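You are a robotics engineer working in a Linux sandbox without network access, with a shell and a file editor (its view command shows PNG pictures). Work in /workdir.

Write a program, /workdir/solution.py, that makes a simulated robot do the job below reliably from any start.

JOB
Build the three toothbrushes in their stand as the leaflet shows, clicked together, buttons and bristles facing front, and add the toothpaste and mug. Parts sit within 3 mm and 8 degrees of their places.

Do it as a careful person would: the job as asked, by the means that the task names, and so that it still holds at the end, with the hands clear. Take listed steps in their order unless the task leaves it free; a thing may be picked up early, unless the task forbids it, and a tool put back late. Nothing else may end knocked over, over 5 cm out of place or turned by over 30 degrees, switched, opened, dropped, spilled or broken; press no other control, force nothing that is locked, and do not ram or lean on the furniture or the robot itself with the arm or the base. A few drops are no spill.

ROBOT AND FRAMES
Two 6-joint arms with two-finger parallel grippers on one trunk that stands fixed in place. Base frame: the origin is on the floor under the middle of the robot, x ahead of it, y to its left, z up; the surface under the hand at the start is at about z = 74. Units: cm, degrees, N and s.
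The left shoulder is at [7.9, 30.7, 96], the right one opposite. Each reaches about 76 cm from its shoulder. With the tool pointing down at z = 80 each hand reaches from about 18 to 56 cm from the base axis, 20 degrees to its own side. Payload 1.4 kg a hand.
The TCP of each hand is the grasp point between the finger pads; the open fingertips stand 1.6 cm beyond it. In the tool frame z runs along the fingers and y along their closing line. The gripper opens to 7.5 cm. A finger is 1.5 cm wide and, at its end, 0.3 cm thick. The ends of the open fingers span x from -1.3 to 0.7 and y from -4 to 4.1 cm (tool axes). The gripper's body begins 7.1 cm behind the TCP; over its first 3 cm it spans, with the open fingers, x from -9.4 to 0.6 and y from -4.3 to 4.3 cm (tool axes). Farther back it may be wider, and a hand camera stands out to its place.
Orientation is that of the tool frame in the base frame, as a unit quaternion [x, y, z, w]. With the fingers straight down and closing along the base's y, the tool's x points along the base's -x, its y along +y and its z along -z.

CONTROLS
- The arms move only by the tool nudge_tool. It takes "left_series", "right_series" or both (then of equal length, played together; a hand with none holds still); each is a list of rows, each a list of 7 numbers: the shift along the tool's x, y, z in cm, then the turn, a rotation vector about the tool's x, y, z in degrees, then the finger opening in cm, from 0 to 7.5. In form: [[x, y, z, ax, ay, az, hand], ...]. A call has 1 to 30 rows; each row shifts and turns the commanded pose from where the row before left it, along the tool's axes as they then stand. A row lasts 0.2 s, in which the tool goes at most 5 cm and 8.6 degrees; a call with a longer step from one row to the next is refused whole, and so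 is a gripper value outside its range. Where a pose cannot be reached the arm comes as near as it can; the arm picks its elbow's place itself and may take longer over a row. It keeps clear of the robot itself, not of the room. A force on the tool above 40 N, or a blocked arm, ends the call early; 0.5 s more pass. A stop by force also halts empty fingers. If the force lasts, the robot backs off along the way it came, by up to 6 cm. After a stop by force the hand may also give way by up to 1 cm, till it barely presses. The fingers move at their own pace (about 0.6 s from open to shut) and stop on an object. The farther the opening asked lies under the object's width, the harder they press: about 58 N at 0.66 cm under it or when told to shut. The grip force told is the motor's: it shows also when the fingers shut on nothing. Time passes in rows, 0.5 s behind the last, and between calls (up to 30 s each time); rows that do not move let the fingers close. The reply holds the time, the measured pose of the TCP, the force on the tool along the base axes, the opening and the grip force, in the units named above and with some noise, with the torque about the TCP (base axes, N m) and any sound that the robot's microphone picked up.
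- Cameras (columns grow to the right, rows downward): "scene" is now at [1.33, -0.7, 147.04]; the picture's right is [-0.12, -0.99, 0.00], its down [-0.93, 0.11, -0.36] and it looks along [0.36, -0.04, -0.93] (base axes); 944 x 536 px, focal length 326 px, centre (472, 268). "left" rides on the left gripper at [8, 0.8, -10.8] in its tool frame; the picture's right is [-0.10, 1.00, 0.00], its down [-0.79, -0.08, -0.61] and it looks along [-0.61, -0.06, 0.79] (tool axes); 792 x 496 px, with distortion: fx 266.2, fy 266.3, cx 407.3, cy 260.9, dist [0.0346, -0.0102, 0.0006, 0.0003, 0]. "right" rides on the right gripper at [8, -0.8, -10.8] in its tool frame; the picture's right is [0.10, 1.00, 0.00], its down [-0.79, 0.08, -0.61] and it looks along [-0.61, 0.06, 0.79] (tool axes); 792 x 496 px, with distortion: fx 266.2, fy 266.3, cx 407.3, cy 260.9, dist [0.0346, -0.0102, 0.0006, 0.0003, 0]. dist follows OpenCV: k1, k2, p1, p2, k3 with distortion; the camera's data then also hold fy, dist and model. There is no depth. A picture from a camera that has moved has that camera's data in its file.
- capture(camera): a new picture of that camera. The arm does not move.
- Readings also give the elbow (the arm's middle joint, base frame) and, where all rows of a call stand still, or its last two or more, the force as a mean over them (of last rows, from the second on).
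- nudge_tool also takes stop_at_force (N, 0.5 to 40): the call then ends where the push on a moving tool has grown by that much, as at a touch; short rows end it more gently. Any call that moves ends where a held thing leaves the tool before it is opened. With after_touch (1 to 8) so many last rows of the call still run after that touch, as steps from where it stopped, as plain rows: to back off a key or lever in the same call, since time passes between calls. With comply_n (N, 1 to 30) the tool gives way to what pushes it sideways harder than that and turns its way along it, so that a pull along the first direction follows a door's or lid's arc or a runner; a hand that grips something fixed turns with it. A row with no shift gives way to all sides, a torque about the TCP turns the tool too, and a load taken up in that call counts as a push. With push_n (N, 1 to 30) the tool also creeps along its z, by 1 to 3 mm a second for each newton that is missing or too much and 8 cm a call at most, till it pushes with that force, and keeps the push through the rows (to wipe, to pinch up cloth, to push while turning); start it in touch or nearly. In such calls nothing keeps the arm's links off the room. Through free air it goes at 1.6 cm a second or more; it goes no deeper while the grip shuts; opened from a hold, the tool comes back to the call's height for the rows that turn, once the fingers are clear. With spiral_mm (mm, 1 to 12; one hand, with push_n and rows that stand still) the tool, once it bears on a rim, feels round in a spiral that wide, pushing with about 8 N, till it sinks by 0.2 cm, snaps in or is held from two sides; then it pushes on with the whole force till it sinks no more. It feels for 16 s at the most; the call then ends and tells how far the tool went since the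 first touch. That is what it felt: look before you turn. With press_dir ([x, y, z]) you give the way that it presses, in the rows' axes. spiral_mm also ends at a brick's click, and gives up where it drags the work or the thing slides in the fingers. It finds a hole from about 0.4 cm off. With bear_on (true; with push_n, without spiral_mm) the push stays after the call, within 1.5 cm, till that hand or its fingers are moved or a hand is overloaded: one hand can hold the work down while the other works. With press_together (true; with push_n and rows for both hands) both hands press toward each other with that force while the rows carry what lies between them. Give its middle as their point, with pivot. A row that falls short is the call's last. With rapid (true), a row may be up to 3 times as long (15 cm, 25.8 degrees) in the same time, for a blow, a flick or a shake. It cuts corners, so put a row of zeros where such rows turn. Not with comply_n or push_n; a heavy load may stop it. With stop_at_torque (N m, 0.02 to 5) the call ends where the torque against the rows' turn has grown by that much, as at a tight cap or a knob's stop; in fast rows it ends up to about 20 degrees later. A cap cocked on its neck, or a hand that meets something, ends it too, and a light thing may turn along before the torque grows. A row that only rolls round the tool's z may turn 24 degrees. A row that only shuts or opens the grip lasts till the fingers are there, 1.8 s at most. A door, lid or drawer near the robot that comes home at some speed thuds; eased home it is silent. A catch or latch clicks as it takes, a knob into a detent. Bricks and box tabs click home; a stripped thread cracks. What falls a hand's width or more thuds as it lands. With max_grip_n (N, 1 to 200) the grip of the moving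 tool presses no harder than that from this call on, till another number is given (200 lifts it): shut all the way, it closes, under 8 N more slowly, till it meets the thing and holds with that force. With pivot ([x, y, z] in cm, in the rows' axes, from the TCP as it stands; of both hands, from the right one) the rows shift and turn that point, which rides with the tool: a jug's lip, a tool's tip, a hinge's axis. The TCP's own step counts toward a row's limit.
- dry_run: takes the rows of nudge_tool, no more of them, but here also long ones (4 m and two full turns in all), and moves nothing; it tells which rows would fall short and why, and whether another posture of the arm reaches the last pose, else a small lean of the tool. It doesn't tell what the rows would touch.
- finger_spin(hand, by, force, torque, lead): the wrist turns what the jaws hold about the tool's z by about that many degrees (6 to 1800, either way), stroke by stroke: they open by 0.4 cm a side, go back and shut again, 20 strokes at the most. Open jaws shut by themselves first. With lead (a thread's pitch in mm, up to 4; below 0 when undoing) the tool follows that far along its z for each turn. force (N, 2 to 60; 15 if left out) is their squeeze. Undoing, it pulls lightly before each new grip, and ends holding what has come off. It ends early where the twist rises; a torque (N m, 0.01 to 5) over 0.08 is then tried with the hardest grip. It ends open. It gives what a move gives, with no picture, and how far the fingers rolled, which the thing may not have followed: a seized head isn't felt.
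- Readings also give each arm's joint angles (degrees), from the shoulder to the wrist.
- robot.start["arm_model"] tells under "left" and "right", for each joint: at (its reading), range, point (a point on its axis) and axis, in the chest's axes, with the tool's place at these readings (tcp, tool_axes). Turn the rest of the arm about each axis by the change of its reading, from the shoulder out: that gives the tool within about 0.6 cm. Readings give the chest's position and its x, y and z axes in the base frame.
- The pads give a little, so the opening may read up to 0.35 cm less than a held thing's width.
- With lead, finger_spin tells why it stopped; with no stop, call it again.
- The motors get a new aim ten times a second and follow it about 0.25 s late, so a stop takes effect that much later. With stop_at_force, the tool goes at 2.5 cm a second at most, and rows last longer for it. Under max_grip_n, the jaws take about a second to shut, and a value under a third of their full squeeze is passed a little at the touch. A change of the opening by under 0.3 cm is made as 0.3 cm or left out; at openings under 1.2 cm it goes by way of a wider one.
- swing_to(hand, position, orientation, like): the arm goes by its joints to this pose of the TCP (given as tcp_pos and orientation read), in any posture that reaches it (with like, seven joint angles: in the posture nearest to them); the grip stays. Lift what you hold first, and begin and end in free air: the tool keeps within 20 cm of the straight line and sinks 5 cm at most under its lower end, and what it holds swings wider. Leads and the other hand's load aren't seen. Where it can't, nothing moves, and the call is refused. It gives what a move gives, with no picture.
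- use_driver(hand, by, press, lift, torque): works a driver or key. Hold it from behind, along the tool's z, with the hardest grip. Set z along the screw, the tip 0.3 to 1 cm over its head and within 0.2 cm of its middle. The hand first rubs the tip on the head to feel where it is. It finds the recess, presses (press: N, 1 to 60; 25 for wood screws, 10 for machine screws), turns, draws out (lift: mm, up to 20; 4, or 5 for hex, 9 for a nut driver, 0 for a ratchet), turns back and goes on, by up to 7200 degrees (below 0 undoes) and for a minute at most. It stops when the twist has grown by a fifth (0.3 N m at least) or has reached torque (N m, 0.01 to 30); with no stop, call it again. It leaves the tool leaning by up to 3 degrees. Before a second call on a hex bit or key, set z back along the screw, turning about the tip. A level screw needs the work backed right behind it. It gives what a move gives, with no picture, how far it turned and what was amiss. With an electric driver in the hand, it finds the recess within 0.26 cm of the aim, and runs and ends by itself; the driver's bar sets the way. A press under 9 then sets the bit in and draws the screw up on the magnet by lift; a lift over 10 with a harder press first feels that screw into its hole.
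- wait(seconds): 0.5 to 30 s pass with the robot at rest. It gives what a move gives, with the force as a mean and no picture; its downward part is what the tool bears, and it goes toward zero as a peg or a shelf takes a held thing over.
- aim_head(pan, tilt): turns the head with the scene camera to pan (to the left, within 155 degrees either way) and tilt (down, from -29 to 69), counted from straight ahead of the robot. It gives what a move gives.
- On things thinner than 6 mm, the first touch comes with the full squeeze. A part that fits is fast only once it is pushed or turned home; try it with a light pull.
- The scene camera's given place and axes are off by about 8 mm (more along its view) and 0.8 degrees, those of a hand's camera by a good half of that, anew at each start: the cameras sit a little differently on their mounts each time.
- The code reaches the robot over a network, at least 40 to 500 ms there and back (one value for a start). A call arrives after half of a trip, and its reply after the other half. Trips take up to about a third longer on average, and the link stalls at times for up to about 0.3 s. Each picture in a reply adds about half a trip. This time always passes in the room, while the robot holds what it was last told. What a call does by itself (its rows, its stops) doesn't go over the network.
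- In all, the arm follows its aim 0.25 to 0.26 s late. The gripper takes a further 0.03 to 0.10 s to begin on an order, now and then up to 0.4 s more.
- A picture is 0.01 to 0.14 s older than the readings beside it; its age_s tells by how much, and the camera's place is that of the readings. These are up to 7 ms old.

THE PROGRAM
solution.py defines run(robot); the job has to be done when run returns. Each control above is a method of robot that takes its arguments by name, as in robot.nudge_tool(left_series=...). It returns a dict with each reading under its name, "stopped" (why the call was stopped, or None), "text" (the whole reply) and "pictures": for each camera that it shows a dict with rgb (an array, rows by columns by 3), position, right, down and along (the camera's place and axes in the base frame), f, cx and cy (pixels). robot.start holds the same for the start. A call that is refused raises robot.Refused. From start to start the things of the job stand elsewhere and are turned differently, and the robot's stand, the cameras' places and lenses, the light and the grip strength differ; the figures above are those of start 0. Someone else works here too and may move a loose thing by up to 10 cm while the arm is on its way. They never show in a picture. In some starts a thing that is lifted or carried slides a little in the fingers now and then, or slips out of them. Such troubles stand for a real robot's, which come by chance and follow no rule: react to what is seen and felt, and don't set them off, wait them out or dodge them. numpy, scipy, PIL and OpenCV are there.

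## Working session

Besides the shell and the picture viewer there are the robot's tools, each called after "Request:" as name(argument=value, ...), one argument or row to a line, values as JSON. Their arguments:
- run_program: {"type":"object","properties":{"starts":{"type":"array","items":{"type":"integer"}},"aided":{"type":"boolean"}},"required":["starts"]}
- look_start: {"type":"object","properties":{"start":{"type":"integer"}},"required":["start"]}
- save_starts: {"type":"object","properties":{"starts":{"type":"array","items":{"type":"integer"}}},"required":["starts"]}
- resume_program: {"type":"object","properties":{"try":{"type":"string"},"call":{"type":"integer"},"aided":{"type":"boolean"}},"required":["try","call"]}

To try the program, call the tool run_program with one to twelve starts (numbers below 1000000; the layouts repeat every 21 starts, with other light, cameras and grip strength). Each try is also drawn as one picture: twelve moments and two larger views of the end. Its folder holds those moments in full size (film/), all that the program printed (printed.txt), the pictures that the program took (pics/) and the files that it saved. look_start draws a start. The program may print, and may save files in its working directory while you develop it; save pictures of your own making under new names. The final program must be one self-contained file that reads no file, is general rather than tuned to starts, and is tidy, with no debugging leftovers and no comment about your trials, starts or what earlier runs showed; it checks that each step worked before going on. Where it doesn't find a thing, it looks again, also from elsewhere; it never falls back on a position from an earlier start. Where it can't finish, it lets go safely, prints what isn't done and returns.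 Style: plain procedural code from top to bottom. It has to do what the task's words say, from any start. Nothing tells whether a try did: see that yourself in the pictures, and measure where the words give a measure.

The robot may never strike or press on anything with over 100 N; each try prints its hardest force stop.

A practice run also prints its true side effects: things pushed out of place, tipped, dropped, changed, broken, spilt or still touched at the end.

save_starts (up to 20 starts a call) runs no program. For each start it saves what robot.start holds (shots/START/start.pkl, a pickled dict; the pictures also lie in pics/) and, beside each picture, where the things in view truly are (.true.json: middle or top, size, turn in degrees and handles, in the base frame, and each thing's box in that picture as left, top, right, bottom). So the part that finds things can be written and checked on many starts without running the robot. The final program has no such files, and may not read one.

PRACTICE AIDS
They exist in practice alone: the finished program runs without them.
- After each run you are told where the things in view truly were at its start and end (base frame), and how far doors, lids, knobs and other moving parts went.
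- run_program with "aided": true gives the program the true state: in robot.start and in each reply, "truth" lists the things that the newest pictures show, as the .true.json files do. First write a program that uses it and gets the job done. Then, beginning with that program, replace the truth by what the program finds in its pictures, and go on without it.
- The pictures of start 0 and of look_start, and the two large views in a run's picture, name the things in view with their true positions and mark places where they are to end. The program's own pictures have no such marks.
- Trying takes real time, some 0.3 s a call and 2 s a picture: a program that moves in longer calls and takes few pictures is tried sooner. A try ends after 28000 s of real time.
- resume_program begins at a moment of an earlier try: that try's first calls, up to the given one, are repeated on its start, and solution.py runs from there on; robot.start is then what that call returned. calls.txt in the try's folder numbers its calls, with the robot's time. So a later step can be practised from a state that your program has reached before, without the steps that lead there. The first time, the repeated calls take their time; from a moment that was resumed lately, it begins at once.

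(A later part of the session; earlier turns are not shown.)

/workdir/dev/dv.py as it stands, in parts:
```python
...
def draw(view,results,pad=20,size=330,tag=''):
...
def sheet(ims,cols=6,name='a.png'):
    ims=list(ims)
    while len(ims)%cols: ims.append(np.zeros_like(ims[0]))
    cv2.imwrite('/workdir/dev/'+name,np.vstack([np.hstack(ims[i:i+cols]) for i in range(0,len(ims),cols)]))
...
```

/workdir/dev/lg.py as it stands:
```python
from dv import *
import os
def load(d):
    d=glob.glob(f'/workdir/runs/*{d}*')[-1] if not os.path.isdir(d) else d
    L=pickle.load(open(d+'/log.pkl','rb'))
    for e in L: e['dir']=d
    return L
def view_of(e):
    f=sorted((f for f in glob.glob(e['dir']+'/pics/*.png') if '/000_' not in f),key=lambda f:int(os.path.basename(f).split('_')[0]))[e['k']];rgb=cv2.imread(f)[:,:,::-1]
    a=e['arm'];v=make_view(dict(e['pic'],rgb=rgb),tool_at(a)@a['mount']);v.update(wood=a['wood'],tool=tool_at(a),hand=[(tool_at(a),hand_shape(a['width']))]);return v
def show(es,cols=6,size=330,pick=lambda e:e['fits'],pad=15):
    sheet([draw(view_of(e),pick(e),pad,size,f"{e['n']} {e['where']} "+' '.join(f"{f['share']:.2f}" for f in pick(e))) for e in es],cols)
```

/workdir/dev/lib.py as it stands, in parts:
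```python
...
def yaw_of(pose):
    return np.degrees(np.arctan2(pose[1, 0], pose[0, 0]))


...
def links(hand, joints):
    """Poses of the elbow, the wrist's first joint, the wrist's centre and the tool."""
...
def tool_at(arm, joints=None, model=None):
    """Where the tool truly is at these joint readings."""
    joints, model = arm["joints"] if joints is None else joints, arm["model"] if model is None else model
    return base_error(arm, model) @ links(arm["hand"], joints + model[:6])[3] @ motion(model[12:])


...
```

Request:
run_program(
  starts=[44,46,45,47],
  aided=true,
)

```text
start 44: the program ran to its end; ended at 18 s after 6 calls; force stops 0; side effects: none; picture: runs/017_start44/film.png
truly, at the start (base frame, cm): toothbrush stand middle [66.7, -3.8, 75.4], turned -102.0 degrees; battery sleeve middle [41.2, -0.6, 76.4], turned 58.0 degrees; toothbrush battery middle [54.6, -1.7, 76.5], turned 159.0 degrees; battery sleeve middle [50.0, 28.1, 76.4], turned -124.0 degrees; toothbrush battery middle [47.8, 22.2, 76.5], turned 39.0 degrees; battery sleeve middle [46.6, 4.8, 76.4], turned 142.0 degrees; toothbrush battery middle [53.3, 7.2, 76.5], turned -148.0 degrees; toothpaste tube middle [38.7, 35.7, 80.3], turned -140.0 degrees; tooth mug middle [59.6, 20.5, 78.2], turned -93.0 degrees; motor unit middle [49.7, -21.8, 80.0], turned -108.0 degrees; brush head middle [40.9, -25.8, 78.5], turned -108.0 degrees; motor unit middle [47.7, -28.0, 80.0], turned -108.0 degrees; brush head middle [44.9, -13.4, 78.5], turned -108.0 degrees; motor unit middle [51.8, -15.7, 80.0], turned -108.0 degrees; brush head middle [42.9, -19.6, 78.5], turned -108.0 degrees; peg board middle [46.4, -20.7, 75.3], turned -108.0 degrees
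truly, at the end (base frame, cm): toothbrush stand middle [66.7, -3.8, 75.4], turned -102.0 degrees; battery sleeve middle [41.2, -0.6, 76.4], turned 58.0 degrees; toothbrush battery middle [54.6, -1.7, 76.5], turned 159.0 degrees; toothbrush battery middle [47.8, 22.2, 76.5], turned 39.0 degrees; battery sleeve middle [46.6, 4.8, 76.4], turned 142.0 degrees; toothbrush battery middle [53.3, 7.2, 76.5], turned -148.0 degrees; tooth mug middle [59.6, 20.5, 78.2], turned -93.0 degrees; motor unit middle [49.7, -21.8, 80.0], turned -108.0 degrees; brush head middle [40.9, -25.8, 78.5], turned -108.0 degrees; motor unit middle [47.7, -28.0, 80.0], turned -108.0 degrees; brush head middle [44.9, -13.4, 78.5], turned -108.0 degrees; motor unit middle [51.8, -15.7, 80.0], turned -108.0 degrees; brush head middle [42.9, -19.6, 78.5], turned -108.0 degrees; cell block middle [41.0, 12.0, 74.9], turned -90.0 degrees; leaflet middle [88.2, -2.8, 87.3], turned -91.0 degrees; peg board middle [46.4, -20.7, 75.3], turned -108.0 degrees
  return _methods._mean(a, axis=axis, dtype=dtype,
  ret = um.true_divide(
solution.py:1076: RuntimeWarning: All-NaN slice encountered
  view["joints"], view["wood"] = arm["joints"], np.nanmedian(woods, axis=0)
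 is not None:
       ~~~~~~~~~^^^^^^^^^^^^^^^^^^
  File "solution.py", line 1010, in see_stand
    seen = fit(view, stand["shape"], guess, spread, search, blockers, view["pose"])
  File "solution.py", line 1483, in fit
    r=_fit(view,shape,pose,spread,search,blockers,frame)
  File "solution.py", line 477, in fit
    line = outline(view, shape, frame @ motion(step[:6]) @ rider, blockers)
  File "solution.py", line 407, in outline
    points, outward = np.concatenate(points), np.concatenate(outward)
                      ~~~~~~~~~~~~~~^^^^^^^^
ValueError: need at least one array to concatenate

start 46: the program ran to its end; ended at 329 s after 130 calls; force stops 0; side effects: none; picture: runs/017_start46/film.png
truly, at the start (base frame, cm): toothbrush stand middle [47.1, -2.4, 75.4], turned 90.0 degrees; battery sleeve middle [24.1, 2.5, 76.4], turned 127.0 degrees; toothbrush battery middle [49.6, 46.2, 76.5], turned 149.0 degrees; battery sleeve middle [55.0, -1.4, 76.4], turned -4.0 degrees; toothbrush battery middle [32.1, -17.0, 76.5], turned 63.0 degrees; battery sleeve middle [30.9, 26.3, 76.4], turned -86.0 degrees; toothbrush battery middle [37.2, 10.9, 76.5], turned 168.0 degrees; toothpaste tube middle [55.9, 33.8, 80.3], turned 47.0 degrees; tooth mug middle [49.6, 22.4, 78.2], turned 54.0 degrees; motor unit middle [55.9, -33.2, 80.0], turned -87.0 degrees; brush head middle [49.1, -40.1, 78.5], turned -87.0 degrees; motor unit middle [56.3, -39.7, 80.0], turned -87.0 degrees; brush head middle [48.3, -27.1, 78.5], turned -87.0 degrees; motor unit middle [55.5, -26.7, 80.0], turned -87.0 degrees; brush head middle [48.7, -33.6, 78.5], turned -87.0 degrees; cell block middle [31.0, 12.0, 74.9], turned -90.0 degrees
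truly, at the end (base frame, cm): toothbrush stand middle [47.1, -2.4, 75.4], turned 90.0 degrees; battery sleeve middle [46.8, -15.9, 77.2], turned 75.0 degrees; toothbrush battery middle [49.6, 46.2, 76.5], turned 149.0 degrees; battery sleeve middle [55.0, -1.4, 76.4], turned -4.0 degrees; toothbrush battery middle [46.9, -15.9, 77.7], turned 58.0 degrees; battery sleeve middle [30.9, 26.3, 76.4], turned -86.0 degrees; toothbrush battery middle [37.2, 10.9, 76.5], turned 168.0 degrees; toothpaste tube middle [55.9, 33.8, 80.3], turned 47.0 degrees; tooth mug middle [49.6, 22.4, 78.2], turned 54.0 degrees; motor unit middle [46.8, -15.9, 84.0], turned 92.0 degrees; brush head middle [47.0, -15.9, 91.1], turned 91.0 degrees; motor unit middle [56.1, -39.7, 80.0], turned -87.0 degrees; brush head middle [48.3, -27.1, 78.5], turned -87.0 degrees; motor unit middle [55.5, -26.7, 80.0], turned -87.0 degrees; brush head middle [48.6, -33.6, 78.5], turned -87.0 degrees; peg board middle [52.3, -33.4, 75.3], turned -87.0 degrees

start 45: the program ran to its end; ended at 407 s after 166 calls; force stops 0; side effects: none; picture: runs/017_start45/film.png
truly, at the start (base frame, cm): toothbrush stand middle [46.8, -2.4, 75.4], turned -83.0 degrees; battery sleeve middle [61.3, 13.0, 76.4], turned 161.0 degrees; toothbrush battery middle [25.5, 11.6, 76.5], turned -44.0 degrees; battery sleeve middle [49.6, 40.8, 76.4], turned 60.0 degrees; toothbrush battery middle [31.3, 24.9, 76.5], turned 168.0 degrees; battery sleeve middle [56.8, 28.7, 76.4], turned 133.0 degrees; toothbrush battery middle [55.8, 6.1, 76.5], turned 105.0 degrees; toothpaste tube middle [35.7, 43.3, 80.3], turned -147.0 degrees; tooth mug middle [47.3, 25.1, 78.2], turned 7.0 degrees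; motor unit middle [47.0, -36.3, 80.0], turned -92.0 degrees; brush head middle [39.6, -42.5, 78.5], turned -92.0 degrees; motor unit middle [46.8, -42.8, 80.0], turned -92.0 degrees; brush head middle [40.1, -29.5, 78.5], turned -92.0 degrees; motor unit middle [47.3, -29.8, 80.0], turned -92.0 degrees; brush head middle [39.8, -36.0, 78.5], turned -92.0 degrees; peg board middle [43.5, -36.2, 75.3], turned -92.0 degrees
truly, at the end (base frame, cm): toothbrush stand middle [46.8, -2.4, 75.4], turned -83.0 degrees; battery sleeve middle [45.7, 11.1, 77.2], turned 168.0 degrees; battery sleeve middle [49.6, 40.8, 76.4], turned 60.0 degrees; toothbrush battery middle [31.3, 24.9, 76.5], turned 168.0 degrees; battery sleeve middle [56.8, 28.7, 76.4], turned 133.0 degrees; toothbrush battery middle [55.8, 6.1, 76.5], turned 105.0 degrees; tooth mug middle [47.3, 25.1, 78.2], turned 7.0 degrees; motor unit middle [45.7, 11.1, 84.0], turned -82.0 degrees; brush head middle [45.5, 11.1, 91.2], turned -83.0 degrees; motor unit middle [46.7, -42.9, 80.0], turned -92.0 degrees; brush head middle [40.1, -29.6, 78.5], turned -92.0 degrees; motor unit middle [47.3, -29.9, 80.0], turned -92.0 degrees; brush head middle [39.8, -36.1, 78.5], turned -92.0 degrees; cell block middle [31.0, 12.0, 74.9], turned -90.0 degrees; leaflet middle [78.3, 4.7, 87.3], turned -94.0 degrees; peg board middle [43.5, -36.3, 75.3], turned -92.0 degrees

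start 47: the program ran to its end; ended at 399 s after 154 calls; force stops 0; side effects: none; picture: runs/017_start47/film.png
truly, at the start (base frame, cm): toothbrush stand middle [49.5, 0.7, 75.4], turned -88.0 degrees; battery sleeve middle [60.0, -1.1, 76.4], turned -179.0 degrees; toothbrush battery middle [30.5, -10.9, 76.5], turned 177.0 degrees; battery sleeve middle [36.1, 27.2, 76.4], turned 102.0 degrees; toothbrush battery middle [41.9, 8.4, 76.5], turned 19.0 degrees; battery sleeve middle [41.5, 12.9, 76.4], turned 28.0 degrees; toothbrush battery middle [52.8, 36.1, 76.5], turned 44.0 degrees; toothpaste tube middle [70.9, 22.1, 80.3], turned -45.0 degrees; tooth mug middle [43.7, 27.0, 78.2], turned 41.0 degrees; motor unit middle [56.3, -38.4, 80.0], turned -103.0 degrees; brush head middle [47.8, -43.1, 78.5], turned -103.0 degrees; motor unit middle [54.8, -44.7, 80.0], turned -103.0 degrees; brush head middle [50.7, -30.4, 78.5], turned -103.0 degrees; motor unit middle [57.8, -32.1, 80.0], turned -103.0 degrees; brush head middle [49.3, -36.8, 78.5], turned -103.0 degrees; peg board middle [52.9, -37.6, 75.3], turned -103.0 degrees
truly, at the end (base frame, cm): toothbrush stand middle [49.5, 0.7, 75.4], turned -88.0 degrees; battery sleeve middle [49.5, 14.2, 77.2], turned -163.0 degrees; battery sleeve middle [36.1, 27.2, 76.4], turned 102.0 degrees; toothbrush battery middle [41.9, 8.4, 76.5], turned 19.0 degrees; battery sleeve middle [41.5, 12.9, 76.4], turned 28.0 degrees; toothbrush battery middle [52.8, 36.1, 76.5], turned 44.0 degrees; toothpaste tube middle [70.9, 22.1, 80.3], turned -45.0 degrees; tooth mug middle [43.7, 27.0, 78.2], turned 41.0 degrees; motor unit middle [49.5, 14.2, 84.0], turned -88.0 degrees;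 brush head middle [49.3, 14.2, 91.1], turned -89.0 degrees; motor unit middle [54.5, -44.7, 80.0], turned -104.0 degrees; brush head middle [50.6, -30.4, 78.5], turned -104.0 degrees; motor unit middle [57.6, -32.1, 80.0], turned -104.0 degrees; brush head middle [49.1, -36.7, 78.5], turned -104.0 degrees; cell block middle [36.0, 12.0, 74.9], turned -90.0 degrees; leaflet middle [78.6, -13.3, 87.3], turned -105.0 degrees
```

```bash
cd /workdir/runs; for d in 017*; do echo $d; grep -E "^==|END|PRESS|FAILED|GONE|SEARCH|RELOC|SINK|Error|line" $d/notes.txt | cut -c1-210; done
```

```text
017_start44
  File "solution.py", line 1490, in run
  File "solution.py", line 1561, in _run
  File "solution.py", line 1511, in g
  File "solution.py", line 1079, in calibrate
  File "solution.py", line 1010, in see_stand
  File "solution.py", line 1483, in fit
  File "solution.py", line 477, in fit
    line = outline(view, shape, frame @ motion(step[:6]) @ rider, blockers)
  File "solution.py", line 407, in outline
ValueError: need at least one array to concatenate
017_start45
== sleeve.t left turn -15 pitch 30 cost 1.9  call 34
  SINK 53 1.5 aim [ 0.  -0.  -0.3] from [-0.13 -0.03  0.71] end [-0.19  0.01 -0.51] 
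  SINK 54 0.5 aim [-0.1   0.01 -1.6 ] from [-0.19  0.01 -0.51] end [-0.13 -0.01 -1.66] 
  END placed True
== battery.t left turn -45 pitch 20 cost 0.0  call 56
  SINK 74 1.5 aim [-0.01  0.05 -0.3 ] from [-0.05  0.08  0.78] end [-0.38  0.15 -0.63] 
  SINK 75 0.5 aim [-0.2   0.1  -1.96] from [-0.38  0.15 -0.63] end [-0.21  0.21 -2.12] 
  END placed True
== motor.t right turn 90 pitch 37 cost 1.0  call 77
  SINK 93 1.5 aim [ 0.   -0.03 -0.31] from [ 0.08 -0.01  1.23] end [-0.08  0.02 -0.62] 
  PRESS True calls 4 foot [-0.17 -0.07  4.73]
  END placed True
== head.t right turn 90 pitch 44 cost 1.8  call 99
  SINK 118 1.5 aim [ 0.11 -0.11 -0.18] from [ 0.12 -0.22  0.63] end [0.23 0.05 0.18] [('motor', [45.8, 11.1, 84.0], 78.8, 0, -82.0), ('brush', [46.0, 11.2, 93.0], 89.2, 2, -84.0)]
  SINK 121 1.5 aim [ 0.28 -0.11 -0.18] from [ 0.24 -0.23  0.67] end [ 0.37 -0.13  0.2 ] [('motor', [45.8, 11.0, 84.0], 78.8, 0, -82.0), ('brush', [46.1, 11.1, 93.0], 89.2, 1, -84.0)]
  SINK 124 1.5 aim [-0.06 -0.11 -0.18] from [-0.18 -0.04  1.08] end [ 0.3  -0.2   0.28] [('motor', [45.7, 11.2, 84.0], 78.8, 1, -82.0), ('brush', [45.9, 11.1, 93.0], 89.2, 1, -84.0)]
  SINK 127 1.5 aim [ 0.11  0.03 -0.18] from [ 0.2  -0.08  1.02] end [0.38 0.14 0.18] [('motor', [45.8, 11.1, 84.0], 78.8, 0, -82.0), ('brush', [46.0, 11.4, 93.0], 89.2, 1, -84.0)]
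  SINK 130 1.5 aim [ 0.11 -0.25 -0.18] from [ 0.2  -0.12  1.21] end [ 0.29 -0.16  0.18] [('motor', [45.8, 11.2, 84.0], 78.8, 1, -82.0), ('brush', [46.0, 11.1, 93.0], 89.2, 1, -84.0)]
  SINK 136 short [0.1  0.1  0.43]
  END placed False
== head.t left turn 90 pitch 20 cost 0.5  call 138
  SINK 156 1.5 aim [ 0.1   0.06 -0.28] from [ 0.16 -0.05  0.79] end [0.2  0.03 0.05] [('motor', [45.8, 11.0, 84.0], 78.8, 1, -82.0), ('brush', [45.8, 11.2, 93.0], 89.2, 1, -83.0)]
  SINK 159 1.5 aim [ 0.27  0.06 -0.28] from [0.24 0.08 0.75] end [0.34 0.04 0.12] [('motor', [45.8, 11.1, 84.0], 78.8, 1, -81.0), ('brush', [45.9, 11.1, 93.0], 89.2, 1, -84.0)]
  SINK 162 1.5 aim [-0.07  0.06 -0.28] from [-0.06  0.05  0.95] end [-0.14  0.24 -0.54] [('motor', [45.7, 11.2, 84.0], 78.8, 1, -82.0), ('brush', [45.4, 11.2, 92.3], 88.6, 0, -83.0)]
  PRESS True calls 2 foot [-0.   -0.07 13.49]
  END placed True
017_start46
== sleeve.t right turn 60 pitch 30 cost 1.9  call 34
  SINK 49 1.5 aim [ 0.   -0.02 -0.32] from [-0.02  0.04  0.76] end [-0.12 -0.05 -0.62] 
  SINK 50 0.5 aim [-0.06 -0.03 -1.62] from [-0.12 -0.05 -0.62] end [-0.11 -0.07 -1.77] 
  END placed True
== battery.t right turn 30 pitch 20 cost 0.0  call 52
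  SINK 66 1.5 aim [-0.06  0.01 -0.32] from [-0.12 -0.12  0.84] end [-0.31  0.03 -0.74] 
  SINK 67 0.5 aim [-0.18  0.01 -1.98] from [-0.31  0.03 -0.74] end [-0.13  0.09 -2.18] 
  END placed True
== motor.t right turn 15 pitch 20 cost 0.9  call 69
  SINK 86 1.5 aim [-0.01 -0.04 -0.31] from [-0.07 -0.07  1.12] end [-0.11  0.02 -0.51] 
  PRESS True calls 4 foot [-0.02 -0.02  4.94]
  END placed True
== head.t right turn 90 pitch 20 cost 6.2 relay [ 44. -48.] call 92
  SINK 107 short [ 0.17 -0.16  0.42]
  END placed False
== head.t right turn -90 pitch 20 cost 0.6  call 109
  SINK 125 1.5 aim [ 0.14  0.03 -0.28] from [0.03 0.02 0.86] end [-0.12 -0.03 -0.51] [('motor', [46.7, -16.0, 84.0], 78.8, 1, 92.0), ('brush', [46.9, -16.0, 92.4], 88.6, 1, 91.0)]
  PRESS True calls 3 foot [-0.1  -0.08 13.31]
  END placed True
017_start47
== sleeve.t right turn 30 pitch 37 cost 2.2  call 34
  SINK 53 1.5 aim [ 0.    0.01 -0.3 ] from [-0.   -0.03  0.84] end [-0.08 -0.11 -0.86] 
  SINK 54 0.5 aim [-0.04 -0.05 -1.6 ] from [-0.08 -0.11 -0.86] end [ 0.02  0.05 -2.  ] 
  END placed True
== battery.t left turn -60 pitch 20 cost 0.0  call 56
  SINK 72 1.5 aim [ 0.03 -0.01 -0.28] from [-0.04  0.03  0.79] end [-0.41  0.07 -0.83] 
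  SINK 73 0.5 aim [-0.19  0.03 -1.94] from [-0.41  0.07 -0.83] end [-0.07  0.08 -1.82] 
  END placed True
== motor.t right turn 90 pitch 50 cost 2.7  call 75
  SINK 93 1.5 aim [-0.01  0.04 -0.34] from [-0.02  0.14  1.27] end [-0.07  0.06 -0.78] 
  PRESS True calls 4 foot [0.02 0.06 4.63]
  END placed True
== head.t right turn 90 pitch 54 cost 3.4  call 99
  SINK 121 short [0.02 0.05 0.23]
  END placed False
== head.t left turn 90 pitch 20 cost 1.6  call 123
  SINK 142 1.5 aim [-0.04  0.03 -0.3 ] from [-0.1  -0.16  0.83] end [0.19 0.1  0.2 ] [('motor', [49.5, 14.2, 84.0], 78.8, 0, -88.0), ('brush', [49.8, 14.2, 93.0], 89.2, 0, -89.0)]
  SINK 145 1.5 aim [ 0.13  0.03 -0.3 ] from [0.26 0.23 0.88] end [ 0.35 -0.12  0.21] [('motor', [49.6, 14.1, 84.0], 78.8, 1, -88.0), ('brush', [49.9, 14.0, 93.0], 89.2, 0, -89.0)]
  SINK 148 1.5 aim [-0.21  0.03 -0.3 ] from [-0.18  0.04  0.72] end [-0.31  0.06 -0.44] [('motor', [49.5, 14.2, 84.0], 78.8, 0, -88.0), ('brush', [49.4, 14.2, 92.3], 88.5, 1, -89.0)]
  PRESS True calls 4 foot [-0.01  0.1  13.5 ]
  END placed True
```

```bash
cd /workdir/dev; ls /workdir/runs/017_start44/pics; cat > t34.py <<'E'
from lg import *
L=load('017_start44');e=L[0]
print([(k,None if p is None else (p[:3,3],round(yaw_of(p)))) for k,c,p,_ in e['things'][:4]],e['arm']['joints'],tool_at(e['arm'])[:3,3])
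im=view_of(e)['rgb'].astype(np.uint8)[:,:,::-1]
M=load('017_start45');N=load('017_start47')
es=[x for x in M if x['n']>99 and x['n']<134 and x['where'] in('take','line_up')]+[x for x in N if x['n']>99 and x['n']<141 and x['where'] in('take','line_up')]
print([(x['n'],x['where']) for x in es])
ims=[draw(view_of(x),[max([f for f in x['fits'] if f['by']=='<genexpr>'],key=lambda f:f['share'])],25,300,str(x['n'])) for x in es if x['where']=='take']
ims+=[draw(view_of(x),[f for f in x['fits'] if f['by']=='see_seat'],25,300,str(x['n'])+' %.2f'%x['fits'][-1]['share']) for x in es if x['where']=='line_up']
ims.append(cv2.resize(im,(300,300)))
sheet(ims,6)
E
python3 t34.py
```

```text
000_left.json
000_left.png
000_right.json
000_right.png
000_scene.json
000_scene.png
005_scene.json
005_scene.png
008_left.json
008_left.png
[('stand', (array([66.62, -2.91, 74.  ]), -102)), ('board', (array([ 46.48, -19.8 ,  74.  ]), -108)), ('block', (array([40.9 , 12.95, 74.  ]), -91)), ('leaflet', (array([78.5, -1.5, 74. ]), -92))] [-33.6   48.71  51.2   43.71  28.54  33.03] [57.35  2.89 94.28]
[(102, 'take'), (104, 'take'), (106, 'take'), (109, 'take'), (113, 'line_up'), (115, 'line_up'), (132, 'line_up'), (102, 'take'), (104, 'take'), (106, 'take'), (108, 'take'), (111, 'take'), (115, 'line_up'), (117, 'line_up'), (127, 'take'), (129, 'take'), (131, 'take'), (134, 'take'), (137, 'line_up'), (139, 'line_up')]
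```

View /workdir/dev/a.png

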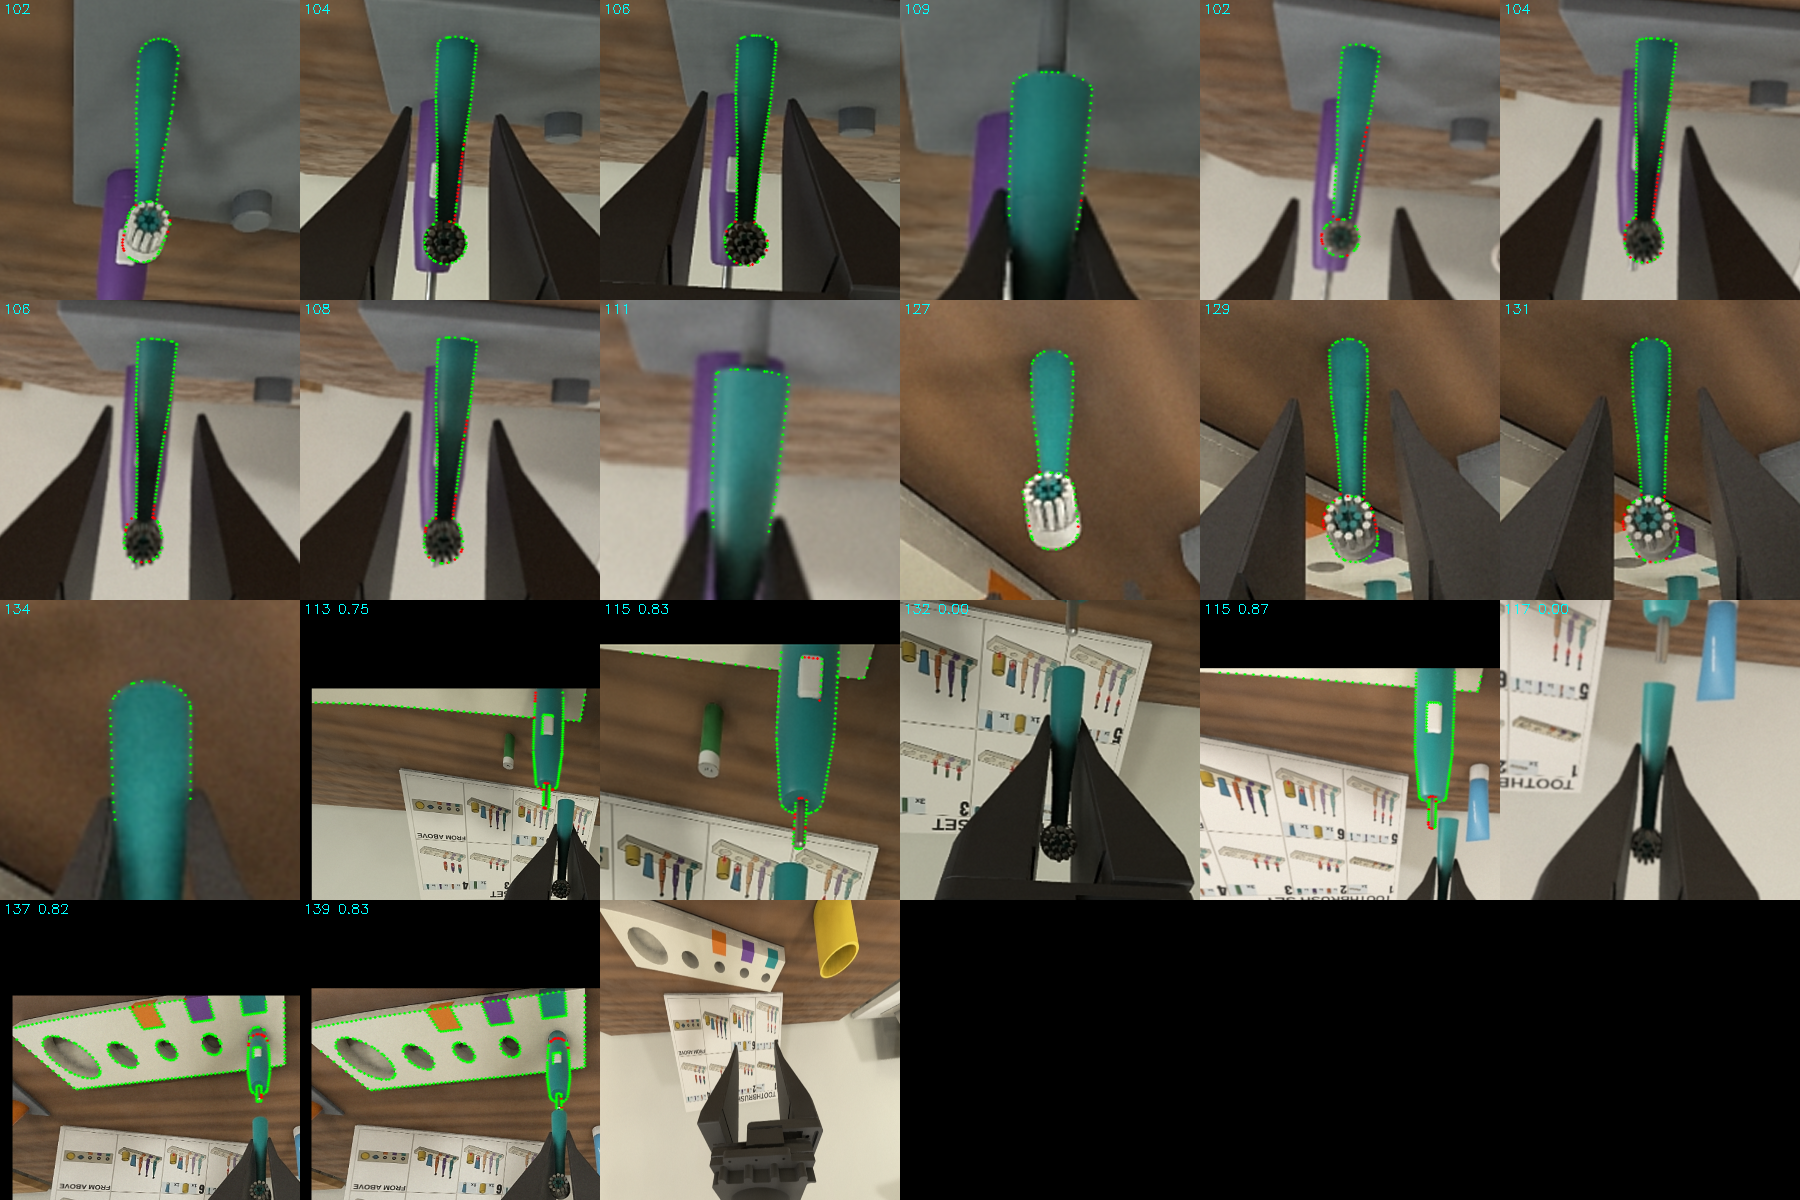

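```bash
cd /workdir/runs; for d in 017_start45 017_start47 017_start46; do echo $d; awk '/== head/{p=1} p' $d/notes.txt | grep -v -E "SINK|TEXT" | cut -c1-140; done
```

```text
017_start45
== head.t right turn 90 pitch 44 cost 1.8  call 99
  board 0.90 [-0.04  0.21  0.29]
  see 102 True 0.92 [-0.11 -0.1   0.23  0.11] |true [-0.43  0.13 -0.25] z74.8 t0 y-1
  see 104 True 0.87 [ 0.07  0.01 -0.1   0.91] |true [-0.44  0.21 -0.15] z74.8 t0 y-2
  see 106 True 0.91 [ 0.02 -0.    0.02  0.6 ] |true [-0.43  0.22 -0.17] z74.8 t0 y-2
  load 109 w 1.08 0.98 0.98 foot [-0.01  0.02  0.02] rot [ 0.01  0.07 -0.  ] |true [-0.44  0.07 -0.18] z76.9 t1 y-0
  load 113 w 1.05 0.96 0.96 foot [-0.   -0.03  0.02] rot [-0.35 -0.04  0.01] |true [ 0.03  0.05 -0.25] z88.6 t3 y0
  seat 1.00 0.75 stand [ 0.13 -0.01 -0.01] base [0.05 0.04] foot [-1.61 -0.1  -0.4 ]
  load 115 w 1.05 0.89 0.93 foot [-0.01 -0.01  0.  ] rot [-0.35  0.01 -0.  ] |true [ 0.38 -0.19 -0.21] z89.9 t0 y-0
  seat 1.00 0.83 stand [-0.06  0.3  -0.1 ] base [0.09 0.02] foot [0.25 0.17 0.94]
  load 132 w 1.05 0.98 0.98 foot [-0.    0.02  0.  ] rot [ 0.55 -0.04  0.01] |true [ 0.21  0.29 -0.19] z90.6 t1 y-1
  seat 0.98 0.00 None
  load 134 w 1.05 1.00 1.00 foot [-0.01  0.   -0.01] rot [ 0.15  0.04 -0.  ] |true [ 0.16  0.09 -0.23] z75.9 t1 y-1
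  END placed False
== head.t left turn 90 pitch 20 cost 0.5  call 138
  see 141 True 0.96 [-0.29  0.04  0.05  0.07] |true [ 0.44 -0.12 -0.1 ] z74.0 t0 y-1
  see 143 True 0.89 [-0.07 -0.05 -0.02 -0.85] |true [ 0.5  -0.12 -0.08] z74.0 t0 y-1
  see 145 True 0.87 [ 0.01 -0.1   0.03  0.42] |true [ 0.56 -0.04 -0.11] z74.0 t0 y-1
  load 148 w 1.08 1.00 1.00 foot [0.   0.04 0.01] rot [ 1.01  0.   -0.01] |true [ 0.4   0.01 -0.08] z76.2 t0 y0
  load 151 w 1.08 0.98 0.98 foot [-0.   -0.02  0.  ] rot [-0.54 -0.   -0.  ] |true [ 0.11  0.01 -0.13] z90.9 t1 y-1
  seat 0.99 0.79 stand [-0.09 -0.04 -0.05] base [0.06 0.06] foot [0.3  0.75 1.82]
  load 153 w 1.08 0.89 0.92 foot [-0. -0. -0.] rot [ 0.06 -0.05 -0.  ] |true [ 0.06 -0.01 -0.04] z89.8 t0 y-0
  seat 0.99 0.81 stand [-0.04 -0.05 -0.03] base [0.08 0.05] foot [ 0.02 -0.1   0.76]
  PRESS True calls 2 foot [-0.   -0.07 13.49]
  END placed True
real 323 cpu 12
017_start47
== head.t right turn 90 pitch 54 cost 3.4  call 99
  board 0.79 [-0.32  0.35 -0.33]
  see 102 True 0.85 [-0.11 -0.13  0.12  0.18] |true [-0.3   0.36 -0.14] z74.8 t0 y0
  see 104 True 0.83 [-0.04  0.11 -0.06  0.25] |true [-0.42  0.32 -0.08] z74.8 t0 y-0
  see 106 True 0.86 [0.01 0.15 0.03 0.11] |true [-0.56  0.37 -0.11] z74.8 t0 y-0
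  see 108 True 0.84 [-0.02 -0.17 -0.    0.13] |true [-0.4   0.3  -0.11] z74.8 t0 y-0
  load 111 w 1.11 1.00 1.00 foot [-0.   -0.    0.02] rot [-0.05  0.02  0.  ] |true [-0.34  0.37 -0.19] z76.7 t1 y-0
  load 115 w 1.11 1.00 0.98 foot [-0.01  0.02  0.  ] rot [ 0.24 -0.   -0.01] |true [-0.26 -0.03 -0.19] z88.6 t4 y-0
  seat 1.00 0.87 stand [0.15 0.02 0.11] base [-0.09  0.05] foot [-1.11  0.13 -0.58]
  load 117 w 1.11 0.97 0.98 foot [-0.  0.  0.] rot [ 0.14 -0.05 -0.  ] |true [-0.08  0.1  -0.19] z90.1 t0 y0
  seat 0.98 0.00 None
  load 119 w 1.11 0.94 0.97 foot [ 0. -0. -0.] rot [-0.1  -0.08  0.  ] |true [ 0.03 -0.27 -0.03] z76.4 t1 y-0
  END placed False
== head.t left turn 90 pitch 20 cost 1.6  call 123
  see 127 True 0.96 [-0.13 -0.21  0.1  -0.38] |true [ 0.28 -0.2  -0.15] z74.0 t0 y0
  see 129 True 0.90 [0.07 0.01 0.07 0.31] |true [ 0.23 -0.16 -0.22] z74.0 t0 y-0
  see 131 True 0.89 [-0.11 -0.1   0.02  0.44] |true [ 0.39 -0.12 -0.24] z74.0 t0 y-0
  load 134 w 1.13 1.00 1.00 foot [ 0.01  0.02 -0.01] rot [ 0.04 -0.04  0.  ] |true [ 0.32 -0.11 -0.17] z75.9 t0 y-1
  load 137 w 1.11 1.00 1.00 foot [ 0.01 -0.    0.01] rot [ 0.06 -0.06 -0.  ] |true [ 0.25 -0.06 -0.18] z91.3 t1 y-1
  seat 0.99 0.82 stand [-0.11 -0.02 -0.04] base [-0.04  0.04] foot [-0.02  0.43  2.37]
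  load 139 w 1.11 0.96 0.96 foot [ 0.   -0.   -0.01] rot [-0.06 -0.05  0.  ] |true [ 0.06 -0.08 -0.2 ] z89.6 t1 y-1
  seat 0.99 0.83 stand [0.03 0.02 0.01] base [-0.02  0.04] foot [-0.01 -0.01  0.68]
  PRESS True calls 4 foot [-0.01  0.1  13.5 ]
  END placed True
real 303 cpu 12
017_start46
== head.t right turn 90 pitch 20 cost 6.2 relay [ 44. -48.] call 92
  board 0.99 [-0.2   0.16  0.19]
  see 94 True 0.97 [-0.13 -0.03  0.18 -0.04] |true [-0.    0.07 -0.2 ] z74.8 t0 y-0
  see 96 True 0.89 [ 0.03 -0.11  0.04  0.43] |true [ 0.1   0.12 -0.24] z74.8 t0 y-1
  see 98 True 0.89 [-0.03  0.01 -0.01  0.21] |true [ 0.09  0.08 -0.23] z74.8 t0 y-1
  load 101 w 1.16 1.00 1.00 foot [ 0.04 -0.02  0.07] rot [ 0.07 -0.09 -0.  ] |true [ 0.06  0.19 -0.19] z76.9 t0 y-1
  load 105 w 1.16 1.00 1.00 foot [-0.    0.01  0.01] rot [ 0.   -0.01 -0.  ] |true [ 0.48  0.14 -0.2 ] z75.8 t0 y-1
  END placed False
== head.t right turn -90 pitch 20 cost 0.6  call 109
  see 112 True 0.92 [-0.05  0.03  0.18 -1.44] |true [ 0.43  0.26 -0.23] z74.0 t0 y1
  see 114 True 0.80 [ 0.05 -0.05 -0.1  -0.57] |true [ 0.44  0.2  -0.13] z74.0 t0 y2
  load 117 w 1.16 1.00 1.00 foot [-0.01  0.02 -0.03] rot [ 0.18 -0.03 -0.  ] |true [ 0.41  0.16 -0.18] z76.0 t1 y2
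  load 120 w 1.16 1.00 1.00 foot [ 0.01 -0.04  0.04] rot [-0.22  0.02 -0.  ] |true [ 0.16 -0.01 -0.05] z91.3 t0 y1
  seat 1.00 0.82 stand [0.14 0.01 0.03] base [0.11 0.02] foot [0.14 0.07 2.16]
  load 122 w 1.16 0.80 0.87 foot [-0.02  0.01 -0.  ] rot [ 0.84 -0.   -0.  ] |true [ 0.33  0.09 -0.05] z90.0 t0 y1
  seat 1.00 0.63 stand [ 0.01 -0.05 -0.03] base [0.15 0.02] foot [-0.12  0.07  0.78]
  PRESS True calls 3 foot [-0.1  -0.08 13.31]
  END placed True
real 258 cpu 12
```

```bash
cd /workdir/dev; cat > t35.py <<'E'
from lg import *
for d in ('017_start45','017_start47'):
    for e in load(d):
        if 60<e['n']<118 and e['where']!='_sk':
            a=e['arm'];print(e['n'],e['where'],a['hand'],a['joints'],'lag',a['lag'],'now',a['aim']-a['joints'],'z',round(tool_at(a)[2,3],1))
e=load('017_start45')[-1];print([t for t in e['truth'] if t['name'] in('brush head','motor unit')][:2])
E
python3 t35.py
```

```text
62 take left [-43.65  10.   143.48   5.82  -0.29   0.7 ] lag [-0.08  0.19  0.91 -1.73 -0.34 -0.32] now [-0.2   0.26  1.49 -2.73 -0.66 -0.56] z 78.4
64 take left [-43.24  10.54 142.99   6.39   0.29   1.34] lag [-0.41 -0.01  1.71 -3.   -0.83 -0.82] now [-0.69 -0.22  2.6  -4.35 -1.39 -1.43] z 78.3
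67 take left [-42.71   6.71 140.04  13.82   0.65   1.55] lag [-0.41 -0.01  1.71 -3.   -0.83 -0.82] now [-0.73 -1.24  2.6  -3.56 -1.23 -1.26] z 80.6
70 line_up left [-25.08  35.05  86.53  39.43   1.44   3.86] lag [-1.   -1.69  3.08 -3.06 -1.68 -1.06] now [-0.95 -1.66  3.15 -3.19 -1.81 -1.12] z 85.5
72 line_up left [-25.43  34.09  89.91  36.64   0.47   3.56] lag [-1.06 -1.59  2.96 -3.03 -1.63 -1.02] now [-1.08 -1.45  2.86 -3.06 -1.66 -1.06] z 84.8
80 take right [-10.67  15.85 115.3   13.16   6.34   4.73] lag [-0.06  0.1  -0.04 -0.3  -0.09  0.01] now [-0.01  0.14 -0.03 -0.35 -0.13 -0.  ] z 88.0
82 take right [-10.73  25.77 122.5   -3.95   5.8    4.78] lag [ 0.1   0.04 -0.1  -0.22  0.05 -0.22] now [ 0.14  0.02 -0.07 -0.22 -0.04 -0.22] z 80.3
85 take right [-10.62  22.52 121.34   1.07   5.81   4.71] lag [ 0.1   0.04 -0.1  -0.22  0.05 -0.22] now [ 0.07 -0.54 -0.61  0.26 -0.05 -0.22] z 82.2
89 line_up right [ 49.84  55.76  50.75  45.98 -22.28 -39.09] lag [-0.21 -0.45 -0.1  -0.12 -0.02  0.21] now [-0.15 -0.42 -0.11 -0.07 -0.02  0.18] z 86.9
91 line_up right [ 49.11  55.15  53.34  43.41 -22.04 -38.07] lag [-0.11 -0.25 -0.32 -0.06 -0.03  0.19] now [ 0.01 -0.02 -0.57  0.08 -0.13  0.13] z 86.4
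102 take right [-25.88   7.46 135.38  -1.86  15.52  17.46] lag [-0.11 -0.55  2.1  -3.91  1.71 -1.87] now [-0.2  -0.59  2.21 -3.96  1.66 -1.82] z 85.3
104 take right [-26.54  19.79 143.76 -24.06  17.81  16.31] lag [ 0.34  0.87  1.13 -4.29  1.34 -2.  ] now [ 0.38  0.94  1.14 -4.41  1.25 -2.  ] z 78.5
106 take right [-26.7   21.89 142.32 -24.14  18.35  17.41] lag [ 0.43  0.74  1.17 -4.31  1.36 -2.12] now [ 0.56  0.61  1.28 -4.41  1.28 -2.26] z 77.9
109 take right [-26.44  16.96 141.21 -17.74  18.28  17.24] lag [ 0.43  0.74  1.17 -4.31  1.36 -2.12] now [ 0.27 -0.16  1.28 -3.9   1.36 -2.04] z 80.0
113 line_up right [ 50.79  51.97  48.87  46.09 -24.87 -40.39] lag [ 0.41 -2.03  1.26 -1.73 -1.4   0.04] now [ 0.39 -2.07  1.29 -1.74 -1.42  0.06] z 91.9
115 line_up right [ 50.43  48.95  52.17  45.14 -27.21 -38.11] lag [ 0.49 -2.17  1.52 -1.81 -1.38 -0.03] now [ 0.44 -2.36  1.91 -1.92 -1.35 -0.05] z 93.1
62 take left [-59.93  46.21  84.51  26.2   -0.01   3.36] lag [ 0.03  0.24 -0.4   0.14 -0.1  -0.05] now [ 0.03  0.03  0.16 -0.23 -0.1   0.01] z 78.2
65 take left [-59.85  44.56  82.58  30.52  -0.03   3.3 ] lag [ 0.03  0.24 -0.4   0.14 -0.1  -0.05] now [-0.01 -0.77  0.04 -0.02 -0.08  0.  ] z 80.1
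68 line_up left [-19.94  36.66  83.4   38.01   0.82   6.  ] lag [-0.1  -0.1  -0.15 -0.14  0.14  0.14] now [-0.03 -0.27  0.2  -0.37  0.11  0.16] z 85.7
70 line_up left [-20.6   37.38  84.97  35.37   2.08   6.83] lag [ 0.01 -0.09 -0.16 -0.12  0.05  0.02] now [ 0.09 -0.29  0.21 -0.3  -0.05 -0.1 ] z 84.6
78 take right [ -8.98  20.59 123.88 -18.79  -2.73  -5.17] lag [-0.02  0.08 -0.22  0.08  0.21 -0.08] now [-0.05  0.16 -0.18 -0.12  0.26 -0.03] z 85.3
80 take right [ -9.4   32.46 117.76 -24.37  -2.4   -4.94] lag [-0.02  0.42 -0.28 -0.03  0.17 -0.06] now [-0.03  0.6  -0.37 -0.16  0.2  -0.02] z 80.9
82 take right [ -9.9   33.39 117.37 -24.54  -1.18  -4.12] lag [ 0.06  0.31 -0.28 -0.05 -0.07 -0.03] now [ 0.12  0.27 -0.24 -0.22 -0.21  0.02] z 80.4
85 take right [ -9.76  29.88 117.07 -19.51  -1.25  -4.2 ] lag [ 0.06  0.31 -0.28 -0.05 -0.07 -0.03] now [ 0.    0.01 -0.89 -0.46 -0.03  0.01] z 82.1
89 line_up right [ 54.17  58.82  47.21  34.37 -36.83 -43.2 ] lag [-0.11  0.21  0.01 -0.46  0.04  0.03] now [-0.12  0.3   0.03 -0.63  0.07  0.1 ] z 87.6
91 line_up right [ 53.86  58.43  51.98  29.42 -35.71 -41.73] lag [-0.13 -0.1   0.04 -0.52  0.04  0.01] now [-0.15 -0.34  0.12 -0.76  0.07  0.09] z 85.8
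102 take right [-20.46  15.23 144.79 -35.36   5.75   4.6 ] lag [-0.78 -1.04  2.08 -4.01  1.11 -2.32] now [-0.7  -0.94  2.13 -4.22  1.16 -2.34] z 81.8
104 take right [-20.99  27.29 140.77 -46.     6.8    1.9 ] lag [-0.41 -0.49  2.06 -4.41  0.72 -2.47] now [-0.42 -0.4   2.03 -4.51  0.81 -2.46] z 78.8
106 take right [-20.41  28.14 140.83 -46.71   6.42   1.83] lag [-0.45 -0.56  1.93 -4.28  0.69 -2.36] now [-0.46 -0.43  1.74 -4.33  0.7  -2.24] z 78.4
108 take right [-20.4   28.19 140.17 -46.43   6.45   2.02] lag [-0.55 -0.58  1.89 -4.09  0.79 -2.35] now [-0.57 -0.47  1.84 -4.07  0.8  -2.26] z 78.6
111 take right [-20.42  23.31 139.58 -40.45   6.44   2.02] lag [-0.55 -0.58  1.89 -4.09  0.79 -2.35] now [-0.57 -1.44  1.99 -3.86  0.82 -2.37] z 80.6
115 line_up right [ 54.11  57.66  39.8   38.93 -36.82 -43.44] lag [-0.   -3.96  3.69 -3.45 -1.96  0.66] now [-0.02 -4.04  3.98 -3.77 -1.95  0.71] z 92.6
117 line_up right [ 54.53  54.1   44.24  37.11 -39.65 -40.49] lag [ 0.05 -4.03  3.91 -3.59 -1.98  0.65] now [ 0.09 -4.1   4.25 -3.98 -1.95  0.74] z 94.1
[{'name': 'motor unit', 'centre': [45.7, 11.2, 84.0], 'size': [2.5, 2.5, 10.4], 'yaw': -82.0, 'tilt': 1, 'foot_top_z': [78.8, 89.2]}, {'name': 'brush head', 'centre': [45.4, 11.2, 92.3], 'size': [1.4, 1.8, 7.5], 'yaw': -83.0, 'tilt': 0, 'foot_top_z': [88.6, 96.1]}]
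```

```bash
cd /workdir/runs/017_start47; ls; sed -n '93,102p' calls.txt; cat > /workdir/dev/t36.py <<'E'
from lg import *
for d,ns in (('017_start45',(60,62,64,70,91,102,113)),('017_start47',(91,102,115))):
    for e in load(d):
        if e['n'] in ns:
            a=e['arm'];A=links(a['hand'],a['aim'])[3];Q=links(a['hand'],a['joints'])[3];D=Q@inv(A)
            rv=Rotation.from_matrix(D[:3,:3]).as_rotvec(degrees=True)
            print(e['n'],a['hand'],'tcp',A[:3,3],'dpos',Q[:3,3]-A[:3,3],'rot',rv,'D t',D[:3,3])
E
cd /workdir/dev; python3 t36.py; grep -n TEXT /workdir/runs/017_start4[57]/notes.txt | cut -c1-200
```

```text
calls.txt
film
film.png
log.pkl
notes.txt
pics
printed.txt
solution.py
93 240.9 s nudge_tool
94 244.4 s nudge_tool
95 247.9 s nudge_tool
96 252.1 s nudge_tool
97 255.3 s nudge_tool
98 256.9 s nudge_tool
99 259.3 s nudge_tool
100 266.3 s nudge_tool
101 267.3 s nudge_tool
102 267.6 s capture
60 left tcp [25.54 10.99 78.52] dpos [0.02 0.02 0.42] rot [0.42 0.12 0.31] D t [-0.09  0.46  0.4 ]
62 left tcp [25.42 10.95 78.29] dpos [0.22 0.13 0.43] rot [0.98 0.43 0.95] D t [-0.2   1.05  0.44]
64 left tcp [25.33 10.94 78.13] dpos [0.5  0.39 0.48] rot [1.94 0.9  2.53] D t [-0.28  1.89  0.54]
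70 left tcp [46.04 10.1  85.67] dpos [0.63 1.01 0.07] rot [1.92 0.95 2.62] D t [-0.34  1.74  0.52]
91 right tcp [46.27 10.76 86.7 ] dpos [-0.16 -0.13 -0.35] rot [-0.24  0.43 -0.05] D t [-0.83 -0.45  0.05]
102 right tcp [ 40.64 -42.75  85.22] dpos [-0.22 -0.42 -0.06] rot [-1.36  2.69  0.46] D t [-4.53 -2.77  0.97]
113 right tcp [46.33 12.44 93.51] dpos [-0.19 -0.21 -1.64] rot [-1.18  2.5   0.37] D t [-4.13 -2.42  0.75]
91 right tcp [48.52 15.55 87.93] dpos [-0.26 -0.11 -0.43] rot [-0.75  0.54  0.05] D t [-1.07 -1.29  0.24]
102 right tcp [ 44.12 -42.79  84.03] dpos [-0.01 -0.02 -0.78] rot [-1.42  3.51  1.  ] D t [-5.82 -2.91  1.08]
115 right tcp [49.22 15.89 97.03] dpos [-0.4   0.4  -2.66] rot [-1.72  3.43  1.02] D t [-5.78 -3.38  0.98]
/workdir/runs/017_start45/notes.txt:19:   # 61 TEXT ["left hand out of reach, approached as far as the arm can: row 6 (row 6: the arm would meet the robot's body; short by 0.5 cm and 2.0 degrees)"] No
/workdir/runs/017_start45/notes.txt:40:   # 97 TEXT ['heard: snap', 'stopped in row 13 (right hand): the arm was blocked; the commanded pose is now the measured one'] stopped in row 13 (right hand): t
/workdir/runs/017_start45/notes.txt:75:   # 163 TEXT ['heard: snap'] None
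/workdir/runs/017_start47/notes.txt:38:   # 97 TEXT ['heard: snap', 'stopped in row 12 (right hand): the arm was blocked; the commanded pose is now the measured one'] stopped in row 12 (right hand): t
/workdir/runs/017_start47/notes.txt:67:   # 151 TEXT ['heard: snap'] None
```

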